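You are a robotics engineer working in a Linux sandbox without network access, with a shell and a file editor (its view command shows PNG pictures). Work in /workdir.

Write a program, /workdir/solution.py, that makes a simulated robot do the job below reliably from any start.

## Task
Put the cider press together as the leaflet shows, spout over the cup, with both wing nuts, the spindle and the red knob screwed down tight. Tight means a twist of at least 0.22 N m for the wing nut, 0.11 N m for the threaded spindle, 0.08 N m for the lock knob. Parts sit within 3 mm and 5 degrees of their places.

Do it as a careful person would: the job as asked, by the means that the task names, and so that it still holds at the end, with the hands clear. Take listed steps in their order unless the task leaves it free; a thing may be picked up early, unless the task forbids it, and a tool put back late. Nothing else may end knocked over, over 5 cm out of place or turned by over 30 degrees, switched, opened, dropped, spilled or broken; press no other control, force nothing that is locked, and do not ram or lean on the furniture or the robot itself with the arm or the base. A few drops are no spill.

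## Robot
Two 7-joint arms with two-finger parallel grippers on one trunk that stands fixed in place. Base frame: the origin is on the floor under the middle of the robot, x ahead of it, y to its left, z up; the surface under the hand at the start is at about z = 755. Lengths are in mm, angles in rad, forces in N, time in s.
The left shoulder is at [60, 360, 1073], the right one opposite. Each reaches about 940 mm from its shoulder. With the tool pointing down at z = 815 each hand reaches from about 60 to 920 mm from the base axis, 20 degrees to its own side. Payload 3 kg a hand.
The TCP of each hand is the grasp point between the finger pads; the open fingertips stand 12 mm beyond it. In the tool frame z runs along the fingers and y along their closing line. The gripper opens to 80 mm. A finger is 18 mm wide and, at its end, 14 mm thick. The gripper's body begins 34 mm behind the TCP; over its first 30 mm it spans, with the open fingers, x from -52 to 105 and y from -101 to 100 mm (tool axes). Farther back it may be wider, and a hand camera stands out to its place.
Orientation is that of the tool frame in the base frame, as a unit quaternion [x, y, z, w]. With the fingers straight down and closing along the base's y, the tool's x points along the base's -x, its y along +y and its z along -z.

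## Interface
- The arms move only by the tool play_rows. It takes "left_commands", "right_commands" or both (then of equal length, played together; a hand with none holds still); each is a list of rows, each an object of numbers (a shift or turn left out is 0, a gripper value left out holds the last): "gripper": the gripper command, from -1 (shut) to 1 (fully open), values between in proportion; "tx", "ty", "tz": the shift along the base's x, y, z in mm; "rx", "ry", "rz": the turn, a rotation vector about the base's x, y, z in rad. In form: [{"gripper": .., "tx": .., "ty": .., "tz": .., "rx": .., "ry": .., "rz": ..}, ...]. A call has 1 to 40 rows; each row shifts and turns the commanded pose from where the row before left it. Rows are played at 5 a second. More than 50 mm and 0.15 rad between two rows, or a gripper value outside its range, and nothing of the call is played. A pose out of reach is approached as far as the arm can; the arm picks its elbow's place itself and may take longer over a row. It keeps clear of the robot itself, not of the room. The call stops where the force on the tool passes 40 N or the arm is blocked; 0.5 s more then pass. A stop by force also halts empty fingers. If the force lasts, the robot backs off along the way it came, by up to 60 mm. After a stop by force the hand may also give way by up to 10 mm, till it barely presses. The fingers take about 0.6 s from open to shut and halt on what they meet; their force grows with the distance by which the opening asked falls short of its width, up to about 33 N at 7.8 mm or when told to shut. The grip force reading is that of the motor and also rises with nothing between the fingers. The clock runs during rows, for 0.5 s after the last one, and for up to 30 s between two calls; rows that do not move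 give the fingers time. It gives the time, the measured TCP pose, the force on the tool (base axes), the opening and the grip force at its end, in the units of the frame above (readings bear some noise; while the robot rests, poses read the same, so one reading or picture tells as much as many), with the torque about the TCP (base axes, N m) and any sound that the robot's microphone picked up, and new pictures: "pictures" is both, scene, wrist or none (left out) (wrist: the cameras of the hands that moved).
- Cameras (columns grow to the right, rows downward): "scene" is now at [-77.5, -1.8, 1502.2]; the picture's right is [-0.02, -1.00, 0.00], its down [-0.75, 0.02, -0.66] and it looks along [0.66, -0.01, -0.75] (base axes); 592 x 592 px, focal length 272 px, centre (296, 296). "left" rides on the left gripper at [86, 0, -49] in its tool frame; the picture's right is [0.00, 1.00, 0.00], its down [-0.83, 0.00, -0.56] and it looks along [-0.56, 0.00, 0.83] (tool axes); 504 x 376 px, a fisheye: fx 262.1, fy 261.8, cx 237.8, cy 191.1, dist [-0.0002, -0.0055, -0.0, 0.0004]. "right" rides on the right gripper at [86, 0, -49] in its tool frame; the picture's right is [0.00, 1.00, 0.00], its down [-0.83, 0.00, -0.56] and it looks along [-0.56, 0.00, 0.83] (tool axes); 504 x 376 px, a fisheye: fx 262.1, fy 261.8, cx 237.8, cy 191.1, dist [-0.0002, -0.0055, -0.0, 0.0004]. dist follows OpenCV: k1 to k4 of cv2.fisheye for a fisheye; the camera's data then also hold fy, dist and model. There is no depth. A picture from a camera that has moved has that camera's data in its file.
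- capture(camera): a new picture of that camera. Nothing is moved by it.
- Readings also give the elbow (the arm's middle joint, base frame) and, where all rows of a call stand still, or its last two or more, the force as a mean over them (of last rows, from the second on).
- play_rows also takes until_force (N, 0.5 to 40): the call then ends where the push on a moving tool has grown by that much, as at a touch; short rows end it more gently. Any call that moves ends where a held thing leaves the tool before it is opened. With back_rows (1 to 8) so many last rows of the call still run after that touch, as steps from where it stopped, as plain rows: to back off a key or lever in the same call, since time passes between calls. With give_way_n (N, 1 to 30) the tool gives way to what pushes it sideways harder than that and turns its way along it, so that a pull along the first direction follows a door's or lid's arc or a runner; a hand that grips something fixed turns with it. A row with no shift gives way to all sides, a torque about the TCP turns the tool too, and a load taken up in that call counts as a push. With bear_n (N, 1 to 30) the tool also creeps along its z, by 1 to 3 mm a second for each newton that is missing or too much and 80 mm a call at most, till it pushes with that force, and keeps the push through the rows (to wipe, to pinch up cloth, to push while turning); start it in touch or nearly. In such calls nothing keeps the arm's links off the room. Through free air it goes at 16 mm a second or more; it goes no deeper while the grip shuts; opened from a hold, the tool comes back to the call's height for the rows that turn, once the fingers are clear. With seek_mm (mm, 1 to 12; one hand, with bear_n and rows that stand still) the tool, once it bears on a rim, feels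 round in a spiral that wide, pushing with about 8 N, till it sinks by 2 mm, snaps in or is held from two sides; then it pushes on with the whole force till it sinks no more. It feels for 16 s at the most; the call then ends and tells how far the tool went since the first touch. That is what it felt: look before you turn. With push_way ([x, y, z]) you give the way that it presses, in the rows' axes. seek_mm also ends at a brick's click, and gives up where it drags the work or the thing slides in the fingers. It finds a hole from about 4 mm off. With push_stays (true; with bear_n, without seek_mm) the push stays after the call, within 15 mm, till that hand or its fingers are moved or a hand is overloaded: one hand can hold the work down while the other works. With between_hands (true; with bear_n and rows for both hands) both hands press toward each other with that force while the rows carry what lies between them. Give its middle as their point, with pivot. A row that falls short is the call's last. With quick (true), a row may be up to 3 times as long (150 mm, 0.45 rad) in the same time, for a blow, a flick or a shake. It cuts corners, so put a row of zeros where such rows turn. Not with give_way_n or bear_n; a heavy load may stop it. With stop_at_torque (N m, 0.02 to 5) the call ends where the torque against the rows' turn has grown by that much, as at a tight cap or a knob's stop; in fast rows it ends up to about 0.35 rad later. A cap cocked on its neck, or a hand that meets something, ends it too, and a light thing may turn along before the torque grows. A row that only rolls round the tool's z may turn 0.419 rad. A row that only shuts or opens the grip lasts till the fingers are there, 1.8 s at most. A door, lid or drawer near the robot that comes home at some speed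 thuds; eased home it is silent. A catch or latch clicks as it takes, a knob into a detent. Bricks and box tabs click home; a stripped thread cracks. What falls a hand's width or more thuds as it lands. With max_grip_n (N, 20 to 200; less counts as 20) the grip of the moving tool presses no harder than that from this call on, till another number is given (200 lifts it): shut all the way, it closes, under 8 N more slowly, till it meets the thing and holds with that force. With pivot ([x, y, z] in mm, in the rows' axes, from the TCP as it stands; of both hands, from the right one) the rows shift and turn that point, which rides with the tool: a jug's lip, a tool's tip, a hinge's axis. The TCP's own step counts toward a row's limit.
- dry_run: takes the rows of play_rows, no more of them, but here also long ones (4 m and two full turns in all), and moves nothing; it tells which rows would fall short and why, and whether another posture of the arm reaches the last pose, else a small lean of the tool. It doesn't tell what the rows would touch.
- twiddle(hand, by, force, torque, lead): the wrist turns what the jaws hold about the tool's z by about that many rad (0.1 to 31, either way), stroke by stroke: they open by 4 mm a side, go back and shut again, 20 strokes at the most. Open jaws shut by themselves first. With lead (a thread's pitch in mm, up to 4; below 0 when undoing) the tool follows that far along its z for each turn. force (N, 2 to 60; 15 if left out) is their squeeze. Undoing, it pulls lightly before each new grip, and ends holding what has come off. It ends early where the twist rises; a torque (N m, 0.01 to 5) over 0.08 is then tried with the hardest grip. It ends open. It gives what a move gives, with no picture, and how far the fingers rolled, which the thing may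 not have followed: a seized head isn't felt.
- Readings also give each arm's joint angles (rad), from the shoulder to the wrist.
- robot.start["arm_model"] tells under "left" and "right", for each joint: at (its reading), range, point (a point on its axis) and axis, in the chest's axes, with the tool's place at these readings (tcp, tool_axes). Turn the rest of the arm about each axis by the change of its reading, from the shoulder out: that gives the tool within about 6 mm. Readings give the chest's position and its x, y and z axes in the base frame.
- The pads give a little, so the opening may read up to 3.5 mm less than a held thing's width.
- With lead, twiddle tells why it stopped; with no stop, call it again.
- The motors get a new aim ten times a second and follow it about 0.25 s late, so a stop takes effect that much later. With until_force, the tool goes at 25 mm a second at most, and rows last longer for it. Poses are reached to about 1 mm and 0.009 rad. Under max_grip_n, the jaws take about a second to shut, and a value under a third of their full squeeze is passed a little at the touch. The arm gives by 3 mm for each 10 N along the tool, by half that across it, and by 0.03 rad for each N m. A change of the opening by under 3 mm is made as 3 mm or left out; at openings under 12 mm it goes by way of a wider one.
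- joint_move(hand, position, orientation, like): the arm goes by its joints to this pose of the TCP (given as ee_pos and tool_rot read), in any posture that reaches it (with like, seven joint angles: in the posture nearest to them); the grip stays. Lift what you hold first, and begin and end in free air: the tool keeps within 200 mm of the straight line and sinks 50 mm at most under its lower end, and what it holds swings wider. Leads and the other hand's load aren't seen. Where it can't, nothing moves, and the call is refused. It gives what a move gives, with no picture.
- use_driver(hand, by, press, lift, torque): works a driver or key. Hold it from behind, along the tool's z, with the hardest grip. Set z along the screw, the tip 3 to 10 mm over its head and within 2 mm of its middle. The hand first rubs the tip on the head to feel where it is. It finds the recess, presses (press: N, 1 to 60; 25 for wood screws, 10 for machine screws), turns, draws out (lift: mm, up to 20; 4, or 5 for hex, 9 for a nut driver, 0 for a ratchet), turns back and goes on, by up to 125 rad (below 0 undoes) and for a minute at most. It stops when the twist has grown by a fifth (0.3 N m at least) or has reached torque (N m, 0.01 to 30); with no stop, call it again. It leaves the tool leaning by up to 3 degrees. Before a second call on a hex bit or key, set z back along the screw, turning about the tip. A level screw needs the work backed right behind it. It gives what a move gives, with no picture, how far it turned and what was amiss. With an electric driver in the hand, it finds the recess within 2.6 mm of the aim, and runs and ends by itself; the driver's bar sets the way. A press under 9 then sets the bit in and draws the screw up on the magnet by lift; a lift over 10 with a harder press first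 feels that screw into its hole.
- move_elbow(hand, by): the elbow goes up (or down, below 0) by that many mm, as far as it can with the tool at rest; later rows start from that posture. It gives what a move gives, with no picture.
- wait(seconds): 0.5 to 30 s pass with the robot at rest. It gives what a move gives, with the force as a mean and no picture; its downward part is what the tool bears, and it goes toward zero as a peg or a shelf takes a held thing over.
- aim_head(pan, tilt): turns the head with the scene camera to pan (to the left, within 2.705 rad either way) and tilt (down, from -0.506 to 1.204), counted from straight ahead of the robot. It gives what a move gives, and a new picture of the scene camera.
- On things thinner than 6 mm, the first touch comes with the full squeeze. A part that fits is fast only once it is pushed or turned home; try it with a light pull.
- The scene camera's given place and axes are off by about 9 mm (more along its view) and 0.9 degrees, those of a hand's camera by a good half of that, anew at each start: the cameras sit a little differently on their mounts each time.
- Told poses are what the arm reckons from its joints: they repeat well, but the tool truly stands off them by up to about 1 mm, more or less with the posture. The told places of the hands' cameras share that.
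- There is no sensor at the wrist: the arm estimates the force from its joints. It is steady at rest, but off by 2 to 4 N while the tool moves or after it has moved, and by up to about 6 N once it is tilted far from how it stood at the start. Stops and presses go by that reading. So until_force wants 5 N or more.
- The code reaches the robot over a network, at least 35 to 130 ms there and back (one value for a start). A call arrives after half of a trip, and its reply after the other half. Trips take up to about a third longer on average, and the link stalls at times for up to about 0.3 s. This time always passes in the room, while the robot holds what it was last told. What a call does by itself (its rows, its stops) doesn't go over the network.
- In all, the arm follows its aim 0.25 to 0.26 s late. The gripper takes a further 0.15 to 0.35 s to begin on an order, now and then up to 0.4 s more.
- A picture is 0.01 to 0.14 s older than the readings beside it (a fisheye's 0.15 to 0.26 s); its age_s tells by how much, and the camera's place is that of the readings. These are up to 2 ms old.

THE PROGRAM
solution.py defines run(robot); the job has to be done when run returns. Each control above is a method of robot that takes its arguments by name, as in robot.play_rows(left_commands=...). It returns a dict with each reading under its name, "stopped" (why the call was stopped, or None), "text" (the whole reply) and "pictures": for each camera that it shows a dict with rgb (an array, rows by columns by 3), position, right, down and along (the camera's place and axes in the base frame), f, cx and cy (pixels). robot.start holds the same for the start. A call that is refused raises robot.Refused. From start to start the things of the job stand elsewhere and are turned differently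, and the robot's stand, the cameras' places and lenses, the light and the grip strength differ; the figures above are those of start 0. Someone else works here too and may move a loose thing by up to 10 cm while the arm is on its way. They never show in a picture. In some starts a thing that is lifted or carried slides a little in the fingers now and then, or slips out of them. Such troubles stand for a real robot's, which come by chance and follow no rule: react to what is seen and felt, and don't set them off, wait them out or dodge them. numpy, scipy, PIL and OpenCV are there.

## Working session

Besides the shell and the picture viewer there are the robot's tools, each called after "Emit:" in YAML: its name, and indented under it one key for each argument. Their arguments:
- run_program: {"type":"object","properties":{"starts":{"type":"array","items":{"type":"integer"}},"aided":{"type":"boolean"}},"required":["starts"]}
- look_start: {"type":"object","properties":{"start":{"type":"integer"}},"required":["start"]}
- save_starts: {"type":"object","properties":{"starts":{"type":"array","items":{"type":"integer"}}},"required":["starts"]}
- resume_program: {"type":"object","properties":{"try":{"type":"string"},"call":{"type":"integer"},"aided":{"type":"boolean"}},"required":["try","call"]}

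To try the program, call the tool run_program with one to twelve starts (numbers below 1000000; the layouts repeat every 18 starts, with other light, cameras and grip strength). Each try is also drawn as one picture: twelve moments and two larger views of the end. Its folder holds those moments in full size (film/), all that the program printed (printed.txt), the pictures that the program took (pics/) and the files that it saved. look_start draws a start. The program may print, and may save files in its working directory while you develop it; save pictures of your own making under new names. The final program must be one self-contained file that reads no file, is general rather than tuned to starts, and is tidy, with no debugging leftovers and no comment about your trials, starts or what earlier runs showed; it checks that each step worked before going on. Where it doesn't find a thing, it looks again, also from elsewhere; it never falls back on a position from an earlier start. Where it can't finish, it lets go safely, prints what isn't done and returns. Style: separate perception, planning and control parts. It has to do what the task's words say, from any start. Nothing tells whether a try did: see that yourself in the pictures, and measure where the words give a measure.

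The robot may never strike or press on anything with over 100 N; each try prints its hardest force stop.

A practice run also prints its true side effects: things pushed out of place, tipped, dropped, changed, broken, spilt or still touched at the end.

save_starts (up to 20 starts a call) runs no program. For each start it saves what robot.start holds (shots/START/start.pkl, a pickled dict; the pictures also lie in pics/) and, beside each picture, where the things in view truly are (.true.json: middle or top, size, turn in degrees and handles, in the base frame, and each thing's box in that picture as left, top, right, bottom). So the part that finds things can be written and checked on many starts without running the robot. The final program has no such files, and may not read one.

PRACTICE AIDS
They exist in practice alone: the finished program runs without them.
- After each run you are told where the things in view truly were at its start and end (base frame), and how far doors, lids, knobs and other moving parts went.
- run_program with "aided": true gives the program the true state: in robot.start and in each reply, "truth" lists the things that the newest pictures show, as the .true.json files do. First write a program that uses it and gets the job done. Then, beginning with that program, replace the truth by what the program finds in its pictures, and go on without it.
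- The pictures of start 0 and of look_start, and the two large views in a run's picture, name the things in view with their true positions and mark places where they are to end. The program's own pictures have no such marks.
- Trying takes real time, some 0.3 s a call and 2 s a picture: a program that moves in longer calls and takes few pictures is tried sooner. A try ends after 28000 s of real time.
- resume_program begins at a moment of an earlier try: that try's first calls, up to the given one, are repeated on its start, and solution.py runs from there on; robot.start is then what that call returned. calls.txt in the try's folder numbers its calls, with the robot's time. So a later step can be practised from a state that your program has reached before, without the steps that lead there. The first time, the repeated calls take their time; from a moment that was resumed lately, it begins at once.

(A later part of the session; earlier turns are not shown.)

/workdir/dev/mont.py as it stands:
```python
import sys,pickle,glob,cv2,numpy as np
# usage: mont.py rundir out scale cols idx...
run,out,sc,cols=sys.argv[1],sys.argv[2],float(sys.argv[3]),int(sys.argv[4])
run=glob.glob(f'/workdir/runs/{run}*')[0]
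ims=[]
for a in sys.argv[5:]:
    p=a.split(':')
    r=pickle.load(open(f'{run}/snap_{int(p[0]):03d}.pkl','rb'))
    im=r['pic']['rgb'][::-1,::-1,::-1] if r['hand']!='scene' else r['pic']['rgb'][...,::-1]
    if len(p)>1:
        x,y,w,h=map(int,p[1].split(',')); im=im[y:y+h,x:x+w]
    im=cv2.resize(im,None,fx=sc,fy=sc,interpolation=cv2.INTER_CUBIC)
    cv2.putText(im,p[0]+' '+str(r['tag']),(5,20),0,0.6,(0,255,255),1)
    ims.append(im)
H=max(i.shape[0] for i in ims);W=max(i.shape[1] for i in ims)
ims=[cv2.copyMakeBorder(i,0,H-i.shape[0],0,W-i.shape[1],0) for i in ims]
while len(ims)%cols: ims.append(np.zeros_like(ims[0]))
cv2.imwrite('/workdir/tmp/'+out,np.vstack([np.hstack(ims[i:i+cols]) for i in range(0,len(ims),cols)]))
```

Emit:
resume_program:
  try: "008_start11"
  call: 34
  aided: true

```text
start 11: the program ran to its end; ended at 75 s after 41 calls; force stops 0; side effects: none; picture: runs/009_start11/film.png
truly, at the start (base frame, mm): enamel juice cup middle [530.0, 145.0, 787.0], turned -90.0 degrees; cup strainer middle [456.0, 232.0, 768.0], turned 171.0 degrees; spouted pan middle [662.0, 190.0, 786.0], turned -90.0 degrees; slatted cage middle [699.0, 358.0, 804.0], turned 153.0 degrees; pressing disc middle [473.0, 368.0, 785.0], turned 31.0 degrees; cross beam middle [720.0, -290.0, 790.0], turned -90.0 degrees; hand wheel middle [620.0, -335.0, 785.0], turned -90.0 degrees; wing nut middle [453.0, -199.0, 763.0], turned -133.0 degrees; wing nut middle [438.0, -262.0, 763.0], turned 154.0 degrees; threaded spindle middle [580.0, -187.0, 778.0], turned 101.0 degrees; lock knob middle [484.0, -143.0, 782.0], turned -1.0 degrees; press frame middle [618.0, -20.0, 877.0], turned -90.0 degrees; cider making board middle [615.0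, -20.0, 793.0], turned -90.0 degrees
truly, at the end (base frame, mm): enamel juice cup middle [530.0, 145.0, 787.0], turned -90.0 degrees; cup strainer middle [456.0, 232.0, 768.0], turned 171.0 degrees; spouted pan middle [662.0, 190.0, 786.0], turned -90.0 degrees; slatted cage middle [699.0, 358.0, 804.0], turned 153.0 degrees; pressing disc middle [473.0, 368.0, 785.0], turned 31.0 degrees; cross beam middle [650.0, -20.0, 972.0], turned -91.0 degrees; hand wheel middle [620.0, -335.0, 785.0], turned -90.0 degrees; wing nut middle [454.0, -197.0, 763.0], turned -132.0 degrees; wing nut middle [438.0, -262.0, 763.0], turned 154.0 degrees; threaded spindle middle [580.0, -187.0, 778.0], turned 101.0 degrees; lock knob middle [520.0, -98.0, 782.0], turned 20.0 degrees; press frame middle [618.0, -20.0, 877.0], turned -90.0 degrees; cider making board middle [615.0, -20.0, 793.0], turned -90.0 degrees; leaflet middle [940.0, 232.0, 888.0], turned -87.0 degrees
843.1] F[-1.5, 0.4, -1.4] T[0.04, -0.01, 0.01] o0.0 g18.2
held nut 1 [-0.04  0.09  0.24] [ -1.93   0.47 -10.51]
[[ -0.18   0.     0.98 -14.59]
 [ -0.98  -0.05  -0.18   2.69]
 [  0.05  -1.     0.01  18.99]
 [  0.     0.     0.     1.  ]]
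go 1 strain 1.46 gap 56 dq [ 0.09 -0.   -0.09  0.    0.    0.    0.  ] err [-0.46  0.41  0.13] [-0.16 -2.87  1.37]
go 1 strain 0.16 gap -11 dq [ 0.01  0.   -0.01 -0.   -0.    0.    0.  ] err [-0.04 -0.62  0.58] [ 4.85 -1.74 -1.9 ]
see frame [653.42 -20.19 766.75] [1.19 0.13]
held nut 1 [-0.38 -0.07 -0.46] [ 2.25 -0.64 -2.96]
  #20 59.4 play_rows r [635.1, -120.8, 1008.3] F[-1.0, -2.1, 0.8] T[0.28, 0.25, 0.22] o0.0 g18.7
err [ 0.33 -0.16 -5.39]
   TRUE hand wheel [620.0, -335.0, 785.0] -90.0 0
   TRUE wing nut [454.0, -197.0, 763.0] -132.0 90
   TRUE wing nut [438.0, -262.0, 763.0] 154.0 90
   TRUE threaded spindle [580.0, -187.0, 778.0] 101.0 83
   TRUE lock knob [520.0, -98.0, 782.0] 20.0 0
   TRUE press frame [618.0, -20.0, 877.0] -90.0 0
  #26 64.0 play_rows r [635.5, -121.1, 997.3] F[-1.8, -1.4, -0.4] T[0.27, 0.23, 0.17] o0.0 g18.4 stopped in row 1 (right hand): the force on the tool changed by as much as was asked; the commanded pose now lies on the row's line, as far along as the tool got
held nut 1 [-1.05 -0.02 -1.78] [-0.05  5.36  0.27]
left [0.08 0.16 5.46]
   TRUE hand wheel [620.0, -335.0, 785.0] -90.0 0
   TRUE wing nut [454.0, -197.0, 763.0] -132.0 90
   TRUE wing nut [438.0, -262.0, 763.0] 154.0 90
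   TRUE threaded spindle [580.0, -187.0, 778.0] 101.0 83
   TRUE lock knob [520.0, -98.0, 782.0] 20.0 0
   TRUE press frame [618.0, -20.0, 877.0] -90.0 0
  #32 68.5 play_rows r [635.6, -121.1, 997.6] F[-0.9, 0.0, -0.6] T[0.3, 0.11, -0.05] o55.1 g0.1 left_mean force: [0.04, -2.38, -0.51] right_mean force: [-1.02, -0.59, -0.55]
   TRUE hand wheel [620.0, -335.0, 785.0] -90.0 0
   TRUE wing nut [454.0, -197.0, 763.0] -132.0 90
   TRUE wing nut [438.0, -262.0, 763.0] 154.0 90
   TRUE threaded spindle [580.0, -187.0, 778.0] 101.0 83
   TRUE lock knob [520.0, -98.0, 782.0] 20.0 0
   TRUE press frame [618.0, -20.0, 877.0] -90.0 0
  #36 71.6 play_rows r [586.2, -123.5, 1006.1] F[-2.5, -2.3, 3.0] T[0.29, 0.51, 0.18] o55.1 g0.0
   TRUE hand wheel [620.0, -335.0, 785.0] -90.0 0
   TRUE wing nut [454.0, -197.0, 763.0] -132.0 90
   TRUE wing nut [438.0, -262.0, 763.0] 154.0 90
   TRUE threaded spindle [580.0, -187.0, 778.0] 101.0 83
   TRUE lock knob [520.0, -98.0, 782.0] 20.0 0
   TRUE press frame [618.0, -20.0, 877.0] -90.0 0
```

```bash
cd /workdir; head -12 runs/009*/printed.txt | cut -c1-330; python3 dev/mont.py 009 a.png 1 3 0 1 2 5 6 7
```

```text
['stopped', 'text', 'time_s', 'left_ee_pos', 'left_tool_rot', 'left_wrist_force', 'left_mean force', 'left_wrist_torque', 'left_opening', 'left_finger_force', 'left_joint angles', 'left_elbow', 'right_ee_pos', 'right_tool_rot', 'right_wrist_force', 'right_mean force', 'right_wrist_torque', 'right_opening', 'right_finger_force', 
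go 3 strain 0.43 gap 32 dq [ 0.   -0.   -0.    0.   -0.01 -0.    0.02] err [-0.57 -0.53  0.42] [-3.32 -3.   -3.74]
see nut 1 [ 460.45 -206.28  764.82] [-131.74   91.29]
  #8 44.0 play_rows r [449.0, -194.8, 788.5] F[-1.0, -1.0, 0.2] T[0.23, -0.08, 0.09] o59.9 g0.1
  #9 45.3 play_rows r [448.1, -194.8, 779.3] F[-1.1, 0.9, 1.4] T[0.04, 0.04, 0.12] o59.9 g0.1 stopped in row 1 (right hand): the force on the tool changed by as much as was asked; the commanded pose now lies on the row's line, as far along as the tool got
  #10 47.0 play_rows r [448.9, -194.9, 783.6] F[-0.1, 0.4, -0.1] T[0.01, 0.09, 0.06] o0.0 g18.4 left_mean force: [-1.74, -0.89, -2.32] right_mean force: [-0.63, 0.39, 3.56] stopped in row 1 (right hand): the held thing left the tool; the commanded pose is now the measured one
[[ -0.     0.02   1.   -14.87]
 [ -1.    -0.02  -0.    -0.74]
 [  0.02  -1.     0.02  18.66]
 [  0.     0.     0.     1.  ]]
  #11 48.0 play_rows r [448.7, -195.0, 843.1] F[-1.5, 0.4, -1.4] T[0.04, -0.01, 0.01] o0.0 g18.2
held nut 1 [-0.04  0.09  0.24] [ -1.93   0.47 -10.51]
```

View /workdir/tmp/a.png

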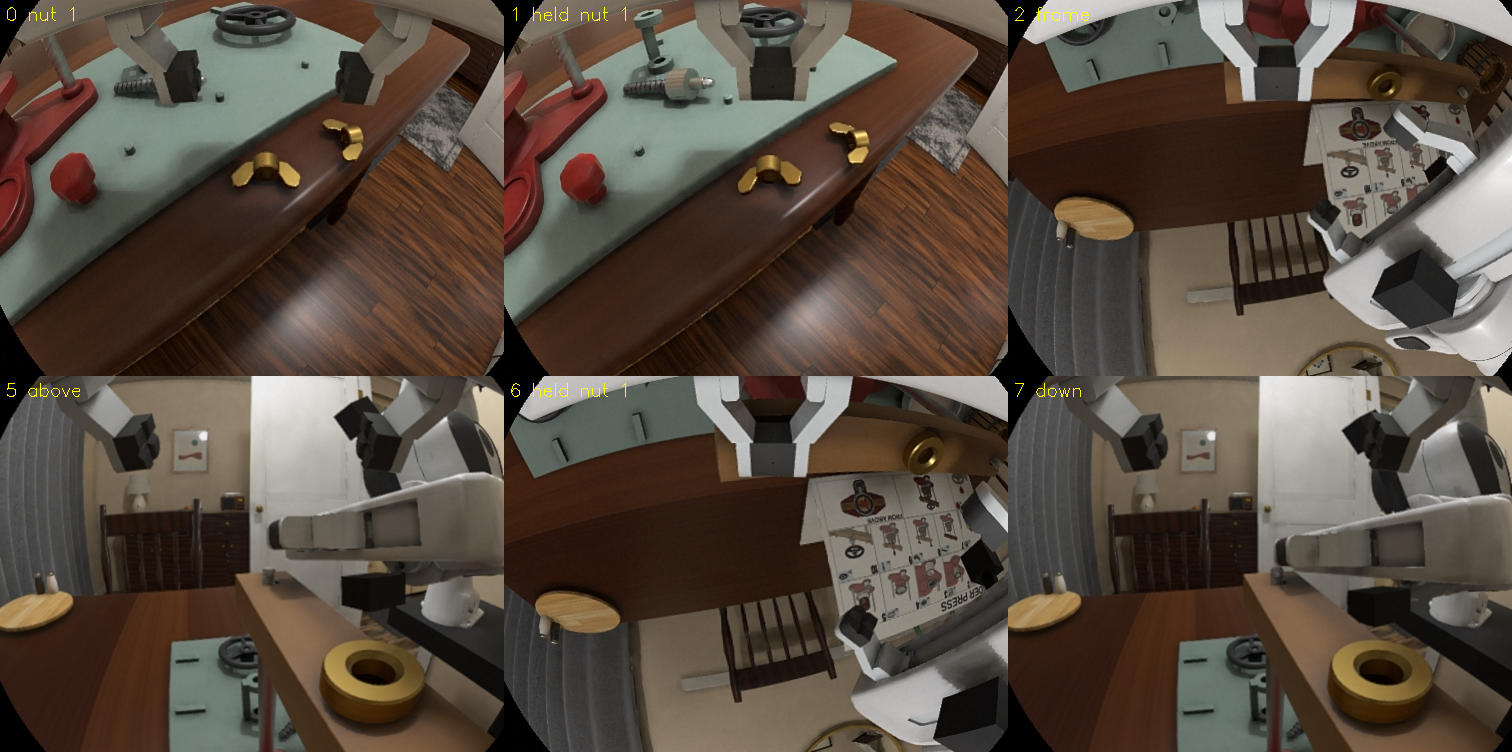

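```bash
cd /workdir; ls; wc -l src/*.py dev/*.py; cat src/a_geometry.py
```

```text
__pycache__
dev
pics
runs
shots
solution.py
src
start0
tmp
  178 src/a_geometry.py
  133 src/b_models.py
  202 src/c1_fit.py
  197 src/d1_arm.py
  104 src/e1_hand.py
   40 dev/ba.py
   38 dev/base.py
    6 dev/d7.py
   16 dev/e1.py
   20 dev/e2.py
   37 dev/e3.py
   57 dev/exp.py
   41 dev/lib.py
   18 dev/mont.py
   76 dev/tune.py
   22 dev/x1.py
   30 dev/x2.py
 1215 total
"""Puts the cider press together in the leaflet's order.

The file has five parts: geometry, models of the parts, perception, planning and control,
followed by the job itself. Lengths are in mm, angles in rad, poses are 4 x 4 matrices.
"""
import itertools
from dataclasses import dataclass, field

import cv2
import numpy as np
from scipy.spatial import ConvexHull, cKDTree
from scipy.spatial.transform import Rotation

# ======================================================================================
# Geometry
# ======================================================================================

X, Y, Z = np.eye(3)
DEG = np.pi / 180


def pose_of(rotation=None, position=(0, 0, 0)):
    pose = np.eye(4)
    if rotation is not None:
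        pose[:3, :3] = rotation
    pose[:3, 3] = position
    return pose


def shift(x=0.0, y=0.0, z=0.0):
    return pose_of(None, (x, y, z))


def turn(axis, angle=1.0):
    return pose_of(cv2.Rodrigues(np.asarray(axis, float) * angle)[0])


def inverse(pose):
    return pose_of(pose[:3, :3].T, -pose[:3, :3].T @ pose[:3, 3])


def carry(pose, points):
    return np.asarray(points, float) @ pose[:3, :3].T + pose[:3, 3]


def moved(pose, by):
    return shift(*by) @ pose


def unit(v):
    return v / np.maximum(np.linalg.norm(v, axis=-1, keepdims=True), 1e-9)


def norm(v):
    return np.linalg.norm(v, axis=-1)


def rotation_between(a, b):
    """Rotation vector, in base axes, that takes pose a to pose b."""
    return Rotation.from_matrix(b[:3, :3] @ a[:3, :3].T).as_rotvec()


def angle_between(a, b):
    return float(np.arccos(np.clip(unit(a) @ unit(b), -1, 1)))


def yaw_of(pose):
    return float(np.arctan2(pose[1, 0], pose[0, 0]))


def tilt_of(pose):
    return angle_between(pose[:3, 2], Z)


def wrapped(angle, period=2 * np.pi):
    return (angle + period / 2) % period - period / 2


def aligning(a, b):
    """The shortest turn that takes direction a to direction b."""
    axis = np.cross(a, b)
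    return turn(unit(axis if norm(axis) > 1e-9 else np.cross(a, (0.6, 0.8, 0))), angle_between(a, b))


def tool_pose(position, along, closing):
    """Tool pose with its fingers pointing along one direction and closing along another."""
    z = unit(np.asarray(along, float))
    y = unit(closing - z * (z @ closing))
    return pose_of(np.c_[np.cross(y, z), y, z], position)


def heading(angle):
    return np.array([np.cos(angle), np.sin(angle), 0.0])


@dataclass
class Mesh:
    vertices: np.ndarray
    faces: np.ndarray
    material: str

    def at(self, pose):
        return Mesh(carry(pose, self.vertices), self.faces, self.material)


def loft(rings, material):
    """Closed surface through rings of points, which run anticlockwise about their sequence."""
    count, size = len(rings), len(rings[0])
    i, j = np.mgrid[:count - 1, :size].reshape(2, -1)
    a, b = i * size + j, i * size + (j + 1) % size
    faces = np.r_[np.c_[a, b, b + size], np.c_[a, b + size, a + size]]
    vertices, index = np.unique(np.round(np.concatenate(rings), 4) + 0.0, axis=0, return_inverse=True)
    faces = index.ravel()[faces]
    return Mesh(vertices, faces[(faces != np.roll(faces, 1, axis=1)).all(1)], material)


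def lathe(profile, material, sides=24):
    """Solid of revolution about z; the (radius, z) profile runs outward, up and back in."""
    a = np.arange(sides) * 2 * np.pi / sides
    grow = 2 / (1 + np.cos(np.pi / sides))
    return loft([np.c_[r * grow * np.cos(a), r * grow * np.sin(a), np.full(sides, z)]
                 for r, z in profile], material)


def rod(radius, low, high, material, sides=24):
    return lathe([(0, low), (radius, low), (radius, high), (0, high)], material, sides)


def tube(inner, outer, low, high, material, sides=24):
    return lathe([(inner, low), (outer, low), (outer, high), (inner, high), (inner, low)], material, sides)


def prism(outline, low, high, material):
    """An anticlockwise, star-shaped outline drawn out along z."""
    outline = np.asarray(outline, float)
    middle = np.tile(outline.mean(0), (len(outline), 1))
    return loft([np.c_[ring, np.full(len(ring), z)] for ring, z in
                 ((middle, low), (outline, low), (outline, high), (middle, high))], material)


def box(x0, x1, y0, y1, z0, z1, material):
    return prism([(x0, y0), (x1, y0), (x1, y1), (x0, y1)], z0, z1, material)


class Shape:
    """A union of meshes, with its edges and a cloud of points on its surface."""

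    def __init__(self, *meshes, spacing=4.0):
        starts = np.cumsum([0] + [len(m.vertices) for m in meshes])
        self.vertices = np.concatenate([m.vertices for m in meshes])
        self.faces = np.concatenate([m.faces + s for m, s in zip(meshes, starts)])
        self.materials = np.concatenate([[m.material] * len(m.faces) for m in meshes])
        self.corners = self.vertices[self.faces]
        cross = np.cross(self.corners[:, 1] - self.corners[:, 0], self.corners[:, 2] - self.corners[:, 0])
        self.normals = unit(cross)
        self.middle = (self.vertices.min(0) + self.vertices.max(0)) / 2
        self.radius = norm(self.vertices - self.middle).max()
        self._find_edges()
        self._scatter_points(norm(cross) / 2, spacing)

    def _find_edges(self):
        pairs = np.sort(np.stack([self.faces, np.roll(self.faces, 1, axis=1)], -1).reshape(-1, 2), axis=1)
        order = np.lexsort(pairs.T)
        twin = np.flatnonzero((pairs[order[1:]] == pairs[order[:-1]]).all(1))
        sides = np.c_[order[twin] // 3, order[twin + 1] // 3]
        bend = (self.normals[sides[:, 0]] * self.normals[sides[:, 1]]).sum(1)
        keep = bend < 0.9999
        self.edges = self.vertices[pairs[order[twin]][keep]]
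        self.edge_faces = sides[keep]
        self.creases = bend[keep] < np.cos(48 * DEG)

    def _scatter_points(self, areas, spacing):
        random = np.random.default_rng(0)
        faces = random.choice(len(areas), int(6 * areas.sum() / spacing ** 2), p=areas / areas.sum())
        points = np.einsum("nk,nkd->nd", random.dirichlet(np.ones(3), len(faces)), self.corners[faces])
        first = np.unique(np.floor(points / spacing), axis=0, return_index=True)[1]
        self.points, self.point_faces = points[first], faces[first]
        self.cloud = np.r_[self.points, self.vertices[ConvexHull(self.vertices).vertices]]
```

```bash
cd /workdir; cat src/b_models.py src/c1_fit.py
```

```text
# ======================================================================================
# Models: the parts (origin on the axis at the underside, z up) and the hand
# ======================================================================================

def ring_of(mesh, count):
    return [mesh.at(turn(Z, k * 2 * np.pi / count)) for k in range(count)]


def arc(x, y, radius, first, last, count):
    return [(x + radius * np.cos(a), y + radius * np.sin(a)) for a in np.linspace(first, last, count)]


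POST_Y, SHOULDER_Z, STUD_TOP = 100.0, 190.0, 221.0
BEAM_TOP, BUSH_TOP = 22.0, 29.5
CUP_X = -91.0
BOARD_HALF, BOARD_THICK = np.array([135.0, 400.0]), 12.0
STAND_AT, STAND_TOP = (20.0, -185.0), 64.0
PLATE = [(52.5, -51), (52.5, 51), (26, 117), (12, 122), (-12, 122), (-26, 117)]

SHAPES = {
    "board": Shape(box(-135, 135, -400, 400, -BOARD_THICK, 0, "board"), spacing=20),
    "stands": Shape(
        *[tube(6.6, 13.8, low, high, "board", 16).at(shift(*STAND_AT)) for low, high in ((0, 10.5), (56, STAND_TOP))],
        box(31, 38.6, -190.7, -179.3, 0, STAND_TOP - 0.1, "board"),
        tube(21.2, 23.5, 0, 20, "board").at(shift(-85, 255)),
        *[rod(2.8, 0, 8, "board", 12).at(shift(x, y)) for x, y in ((-85, -120), (-85, -200), (-95, -290))]),
    "frame": Shape(
        prism(PLATE + [(-x, -y) for x, y in PLATE], 0, 11.5, "paint"),
        prism([(-45, -33), (-45, 33)] + arc(CUP_X, 0, 33, 90 * DEG, 270 * DEG, 11), 0, 11, "paint"),
        tube(26.1, 29.7, 5, 13, "paint").at(shift(CUP_X)),
        lathe([(0, 5), (42.5, 5), (28, 29), (28, 56), (54, 56), (54, 67.7), (0, 67.7)], "paint", 32),
        box(-20.6, 20.6, -20.6, 20.6, 67, 67.8, "paint"),
        *ring_of(rod(12.4, 5, 20.4, "paint", 16).at(shift(0, POST_Y)), 2),
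        *ring_of(lathe([(0, 15), (6.9, 15), (6.9, SHOULDER_Z), (3.7, SHOULDER_Z), (3.7, STUD_TOP - 0.5),
                        (0, STUD_TOP - 0.5)], "steel", 16).at(shift(0, POST_Y)), 2)),
    "cup": Shape(
        lathe([(0, 0), (22.5, 0), (25, 3), (25, 38), (21.6, 38), (21.6, 4.7), (0, 4.7)], "enamel", 32),
        tube(21.6, 25.1, 38, 39.7, "blue", 32)),
    "strainer": Shape(
        lathe([(0, 0), (5.8, 1), (13, 6), (20, 18), (27.8, 18), (27.8, 26), (20.3, 26), (19, 18), (12, 7.5), (0, 3)],
              "steel", 32)),
    "pan": Shape(
        lathe([(0, 6.5), (59.6, 6.5), (59.6, 25.4), (56.4, 25.4), (56.4, 10), (0, 10)], "steel", 32),
        box(-20, 20, -20, 20, 0, 7, "steel"),
        box(-87.5, -55, -11.5, 11.5, 6.5, 9.9, "steel"),
        *[box(-87.5, -58, y - 1, y + 1, 9.9, 23.5, "steel") for y in (-10.5, 10.5)]),
    "cage": Shape(
        lathe([(0, 0), (45, 0), (45.2, 74.5), (38.4, 74.5), (38.4, 51), (0, 51)], "oak", 32),
        *[tube(44, 45.7, low, low + 8.7, "iron", 32) for low in (9.4, 54.4)]),
    "disc": Shape(
        rod(36.8, 0, 10, "beech", 32),
        lathe([(0, 9), (16.7, 9), (16.7, 11), (12.8, 12), (12.8, 36), (0, 36)], "iron")),
    "beam": Shape(
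        box(-17.8, 17.8, -122, 122, 0, BEAM_TOP, "beech"),
        tube(6.3, 14.6, 21, BUSH_TOP - 0.5, "brass"),
        *ring_of(rod(4.6, 21, BEAM_TOP + 0.1, "iron", 16).at(shift(0, POST_Y)), 2)),
    "nut": Shape(
        tube(4, 8.2, 0, 10.7, "brass", 16),
        *ring_of(prism([(7.5, 2.2), (12.4, 2.2), (20.5, 12.2), (20, 18.1), (17.4, 20.8), (12.2, 19.4), (7.5, 10.2)],
                       -1.5, 1.5, "brass").at(turn(X, 90 * DEG)), 2), spacing=2),
    "spindle": Shape(
        lathe([(0, 0), (3.5, 0), (5.5, 2), (5.5, 60), (0, 60)], "thread", 16),
        lathe([(0, 60), (13, 60), (13, 78), (4.8, 78), (4.8, 90), (3.3, 90), (3.3, 98.5), (0, 98.5)], "steel", 16),
        spacing=2.5),
    "wheel": Shape(
        lathe(arc(42, 6, 6, -np.pi, np.pi, 11), "iron", 32),
        tube(5.7, 12.3, 0, 12, "iron"),
        *ring_of(box(8, 40, -3, 3, 2.5, 9.3, "iron"), 3)),
    "knob": Shape(
        lathe([(0, 0), (8.5, 0), (8.5, 12.3), (13, 12.3), (14.8, 14), (14.8, 25.5), (12.5, 28), (0, 29)], "red"),
        spacing=2.5),
}

# The turn about z after which a part looks the same again (0: any turn).
PERIODS = {"board": 2 * np.pi, "frame": 2 * np.pi, "pan": 2 * np.pi, "beam": np.pi, "nut": np.pi,
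           "wheel": 2 * np.pi / 3}

# Where each part belongs, in the frame's coordinates.
SEATS = {
    "cup": shift(CUP_X, 0, 10),
    "strainer": shift(CUP_X, 0, 32),
    "pan": shift(0, 0, 62),
    "cage": shift(0, 0, 72),
    "disc": shift(0, 0, 123),
    "beam": shift(0, 0, SHOULDER_Z),
    "nut 1": shift(0, -POST_Y, SHOULDER_Z + BEAM_TOP),
    "nut 2": shift(0, POST_Y, SHOULDER_Z + BEAM_TOP),
    "spindle": shift(0, 0, 161),
    "wheel": shift(0, 0, 239),
    "knob": shift(0, 0, 251),
}


def kind_of(name):
    return name.split()[0]


def shape_of(name):
    return SHAPES[kind_of(name)]


CAMERA_ON_TOOL = pose_of(Rotation.from_rotvec([-0.4677, -0.4679, 1.5199]).as_matrix(), (86, 0, -49))
WIDE_OPEN = 80.0


def hand_boxes(opening):
    """The hand as boxes (low corner, high corner) in the tool frame; the first four are the fingers."""
    y = opening / 2
    return np.array([
        [(-9, y, -7), (9, y + 14, 12)], [(-9, -y - 14, -7), (9, -y, 12)],
        [(-10.5, y + 5, -34), (10.5, y + 25, -7)], [(-10.5, -y - 25, -34), (10.5, -y - 5, -7)],
        [(-22, -102, -50), (22, 102, -34)], [(-32, -102, -130), (32, 102, -50)],
        [(-52, -19, -92), (-30, 19, -48)], [(72, -15, -76), (106, 15, -39)], [(30, -6, -92), (76, 6, -56)],
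        [(-46, -46, -200), (46, 46, -90)]], float)


def finger_shape(opening):
    """What the hand's camera sees of the fingers."""
    side = turn(Z, 90 * DEG) @ turn(X, 90 * DEG)
    finger = [box(-8.3, 8.3, 0, 8.7, -6, 10, "pad"),
              prism([(8.7, -6), (13.7, -6), (14, 10), (8.7, 10)], -8.3, 8.3, "hand").at(side),
              prism([(8.7, -6), (16.2, -20.2), (23.4, -20.2), (13.7, -6)], -9.2, 9.2, "hand").at(side)]
    return Shape(*[m for mesh in finger for m in ring_of(mesh.at(shift(0, opening / 2)), 2)], spacing=10)


def hand_shape(opening):
    """What hides things from the hand's camera."""
    y = opening / 2
    finger = [box(-9, 9, y - 0.5, y + 15, -7, 11, "hand"), box(-11, 11, y + 6, y + 27, -36, -7, "hand")]
    return Shape(*[m for mesh in finger for m in ring_of(mesh, 2)], box(-24, 24, -103, 103, -100, -32, "hand"),
                 spacing=30)


# ======================================================================================
# Perception: pictures, and fitting a model's edges to them
# ======================================================================================

class Mount:
    """How a camera truly sits relative to its told place."""

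    def __init__(self):
        self.error = np.eye(4)


class Picture:
    """A camera picture with its geometry. `blockers` are (shape, pose) pairs that ride on the hand."""

    def __init__(self, data, mount, blockers=()):
        self.rgb = np.ascontiguousarray(data["rgb"])
        self.smooth = cv2.GaussianBlur(self.rgb.astype(np.float32), (0, 0), 0.6)
        axes = Rotation.from_matrix(np.c_[data["right"], data["down"], data["along"]]).as_matrix()
        self.told = pose_of(axes, data["position"])
        self.mount, self.blockers = mount, list(blockers)
        self.focal = np.array([data["f"], data.get("fy", data["f"])], float)
        self.centre = np.array([data["cx"], data["cy"]], float) - 0.5
        self.bend = np.asarray(data["dist"], float) if data.get("model") == "fisheye" else None
        self.size = np.array(self.rgb.shape[1::-1])

    @property
    def pose(self):
        return self.told @ self.mount.error

    @property
    def eye(self):
        return self.pose[:3, 3]

    def image_of(self, local):
        """Pixels of points that are given in the camera's own frame."""
        if self.bend is None:
            return self.centre + self.focal * local[..., :2] / np.maximum(local[..., 2:], 1.0)
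        off_axis = np.maximum(norm(local[..., :2]), 1e-9)
        a = np.arctan2(off_axis, local[..., 2])
        k, s = self.bend, np.minimum(a * a, 2.0)
        a = a * (1 + s * (k[0] + s * (k[1] + s * (k[2] + s * k[3]))))
        return self.centre + self.focal * local[..., :2] * (a / off_axis)[..., None]

    def project(self, points):
        return self.image_of(carry(inverse(self.pose), points))

    def inside(self, pixels, margin=4):
        within = ((pixels > margin) & (pixels < self.size - 1 - margin)).all(-1)
        if self.bend is not None:
            within &= norm(pixels - self.centre) < self.focal[0] - margin
        return within

    def sample(self, pixels, image=None):
        """Values of the picture, or of an image derived from it, at an (n, m, 2) array of pixels."""
        pixels = np.asarray(pixels, np.float32)
        return cv2.remap(self.smooth if image is None else image, pixels[..., 0], pixels[..., 1],
                         cv2.INTER_LINEAR, borderMode=cv2.BORDER_REPLICATE)


def hidden(points, eye, bodies, slack=0.8):
    """Which points cannot be seen from the eye because one of the (shape, pose) bodies is in the way."""
    result = np.zeros(len(points), bool)
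    rays = points - eye
    lengths = norm(rays)
    rays = rays / lengths[:, None]
    for shape, pose in bodies:
        to_middle = carry(pose, shape.middle) - eye
        near = np.flatnonzero(~result & (norm(np.cross(rays, to_middle)) < shape.radius))
        if not len(near):
            continue
        corners = shape.corners - carry(inverse(pose), eye)
        height = (shape.normals * corners[:, 0]).sum(1)
        corners, normals, height = corners[height < 0], shape.normals[height < 0], height[height < 0]
        local = (rays[near] @ pose[:3, :3]).astype(np.float32)
        hit = np.ones((len(near), len(corners)), bool)
        for k in range(3):
            hit &= local @ np.cross(corners[:, k], corners[:, k - 1]).T.astype(np.float32) >= 0
        i, j = np.nonzero(hit)
        depth = height[j] / np.minimum((local[i] * normals[j]).sum(1), -1e-9)
        result[near[i[depth < lengths[near[i]] - slack]]] = True
    return result


def visible_edges(shape, pose, picture, others=(), spacing=2.5, most=400):
    """Points on the shape's visible edges, their directions, and which belong to its outline."""
    eye = carry(inverse(pose), picture.eye)
    facing = ((eye - shape.corners[:, 0]) * shape.normals).sum(1)[shape.edge_faces] > 0
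    outline = facing[:, 0] != facing[:, 1]
    chosen = outline | (shape.creases & facing[:, 0])
    edges, outline = shape.edges[chosen], outline[chosen]
    spans = edges[:, 1] - edges[:, 0]
    sight = edges.mean(1) - eye
    lengths = norm(np.cross(spans, unit(sight))) / norm(sight) * picture.focal[0]
    ends = np.cumsum(lengths)
    marks = np.arange(0.5, ends[-1] - 0.01, max(spacing, ends[-1] / (2 * most)))
    k = np.searchsorted(ends, marks)
    points = edges[k, 1] - spans[k] * ((ends[k] - marks) / lengths[k])[:, None]
    placed = carry(pose, points)
    keep = np.flatnonzero(picture.inside(picture.project(placed)))
    out = unit(shape.normals[shape.edge_faces[chosen][k[keep]]].sum(1)) @ pose[:3, :3].T
    keep = keep[~hidden(placed[keep] + 0.15 * out, picture.eye, [(shape, pose), *picture.blockers, *others])]
    return points[keep], unit(spans[k[keep]]), outline[k[keep]]


def edge_normals(picture, pose, points, directions):
    pixels = picture.project(carry(pose, points))
    along = unit(picture.project(carry(pose, points + 0.2 * directions)) - pixels)
    return pixels, along[:, ::-1] * (1, -1)


def nearest_edges(picture, pixels, normals, reach):
    """Offset along each normal to the picture's most likely edge there, and how clear it is (0 to 1)."""
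    offsets = np.arange(-np.ceil(reach) - 1, np.ceil(reach) + 1.01, 0.5)
    line = pixels[:, None] + offsets[:, None] * normals[:, None]
    aside = 1.2 * normals[:, None, ::-1] * (1, -1)
    left, middle, right = (picture.sample(line + k * aside) for k in (-1, 0, 1))
    level = (left + middle + right) / 3
    slope = norm(level[:, 2:] - level[:, :-2])
    drift = norm(right - left)[:, 1:-1] / 2.4
    contrast = np.maximum(slope - drift, 0) / (3.0 + 0.04 * level[:, 1:-1].mean(-1))
    before, peak, after = slope[:, :-2], slope[:, 1:-1], slope[:, 2:]
    place = offsets[2:-2] + 0.25 * (before - after) / np.minimum(before - 2 * peak + after, -1e-6)
    contrast = contrast[:, 1:-1] * ((peak >= before) & (peak > after))
    best = np.argmax(np.sqrt(contrast) * np.exp(-0.5 * np.minimum(place / (0.6 * reach), 9) ** 2), axis=1)
    rows = np.arange(len(pixels))
    contrast = contrast[rows, best]
    return np.clip(place[rows, best], -reach, reach), contrast ** 2 / (1 + contrast ** 2)


def twist(step):
    return pose_of(cv2.Rodrigues(np.asarray(step[3:], float))[0], step[:3])


def untwist(pose):
    return np.r_[pose[:3, 3], Rotation.from_matrix(pose[:3, :3]).as_rotvec()]


@dataclass
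class Guess:
    """A shape's pose, and how far it may be off: along and about the axes of `basis`."""
    shape: Shape
    pose: np.ndarray
    spread: tuple
    basis: np.ndarray = None
    only_in: Picture = None

    def __post_init__(self):
        if self.basis is None:
            self.basis = shift(*carry(self.pose, self.shape.middle))
        self.first = self.pose


def edge_equations(guess, picture, points, directions, reach):
    """Residuals of the edge points, their weights, and their slopes by the guess's and the camera's twist."""
    pixels, normals = edge_normals(picture, guess.pose, points, directions)
    offset, clear = nearest_edges(picture, pixels, normals, reach)
    placed = carry(guess.pose, points)
    local = carry(inverse(picture.pose), placed)
    slope = np.stack([((picture.image_of(local + 0.01 * e) - pixels) * normals).sum(1) for e in np.eye(3)], 1) * 100
    in_basis = slope @ picture.pose[:3, :3].T @ guess.basis[:3, :3]
    by_guess = np.c_[in_basis, np.cross(carry(inverse(guess.basis), placed), in_basis)]
    by_camera = -np.c_[slope, np.cross(local, slope)]
    weight = clear / (1 + (offset / (0.3 + 0.25 * reach)) ** 2) / (0.5 + 0.25 * reach) ** 2
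    return offset, weight, by_guess, by_camera


def fit(guesses, pictures, reaches=(6, 4, 2.5, 1.5), others=(), mount=None, most=400):
    """Moves the guesses, and the camera's mount if one is given, till their edges lie on the pictures'."""
    count = 6 * (len(guesses) + 1)
    spread = np.concatenate([g.spread for g in guesses] + [MOUNT_SPREAD])
    firmness = 1 / np.maximum(spread, 1e-5) ** 2
    for reach in reaches:
        sights = []
        for picture in pictures:
            present = [g for g in guesses if g.only_in in (None, picture)]
            for i, guess in enumerate(guesses):
                if any(guess is g for g in present):
                    rest = [(g.shape, g.pose) for g in present if g is not guess] + list(others)
                    points, directions, _ = visible_edges(guess.shape, guess.pose, picture, rest, most=most)
                    if len(points) > 3:
                        sights.append((i, picture, points, directions))
        for _ in range(4):
            drift = [untwist(inverse(g.basis) @ g.pose @ inverse(g.first) @ g.basis) for g in guesses]
            drift = np.concatenate(drift + [untwist(mount.error) if mount else np.zeros(6)])
            matrix, side = np.diag(firmness), -firmness * drift
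            for i, picture, points, directions in sights:
                offset, weight, by_guess, by_camera = edge_equations(guesses[i], picture, points, directions, reach)
                slopes = np.c_[by_guess, by_camera * (picture.mount is mount)]
                index = np.r_[6 * i:6 * i + 6, count - 6:count]
                matrix[np.ix_(index, index)] += slopes.T @ (slopes * weight[:, None])
                side[index] += slopes.T @ (weight * offset)
            steps = np.linalg.solve(matrix, side).reshape(-1, 6) * 1.3
            for guess, step in zip(guesses, steps):
                guess.pose = guess.basis @ twist(step) @ inverse(guess.basis) @ guess.pose
            if mount:
                mount.error = mount.error @ twist(steps[-1])
    return guesses


MOUNT_SPREAD = (3, 3, 4, 0.01, 0.01, 0.01)
```

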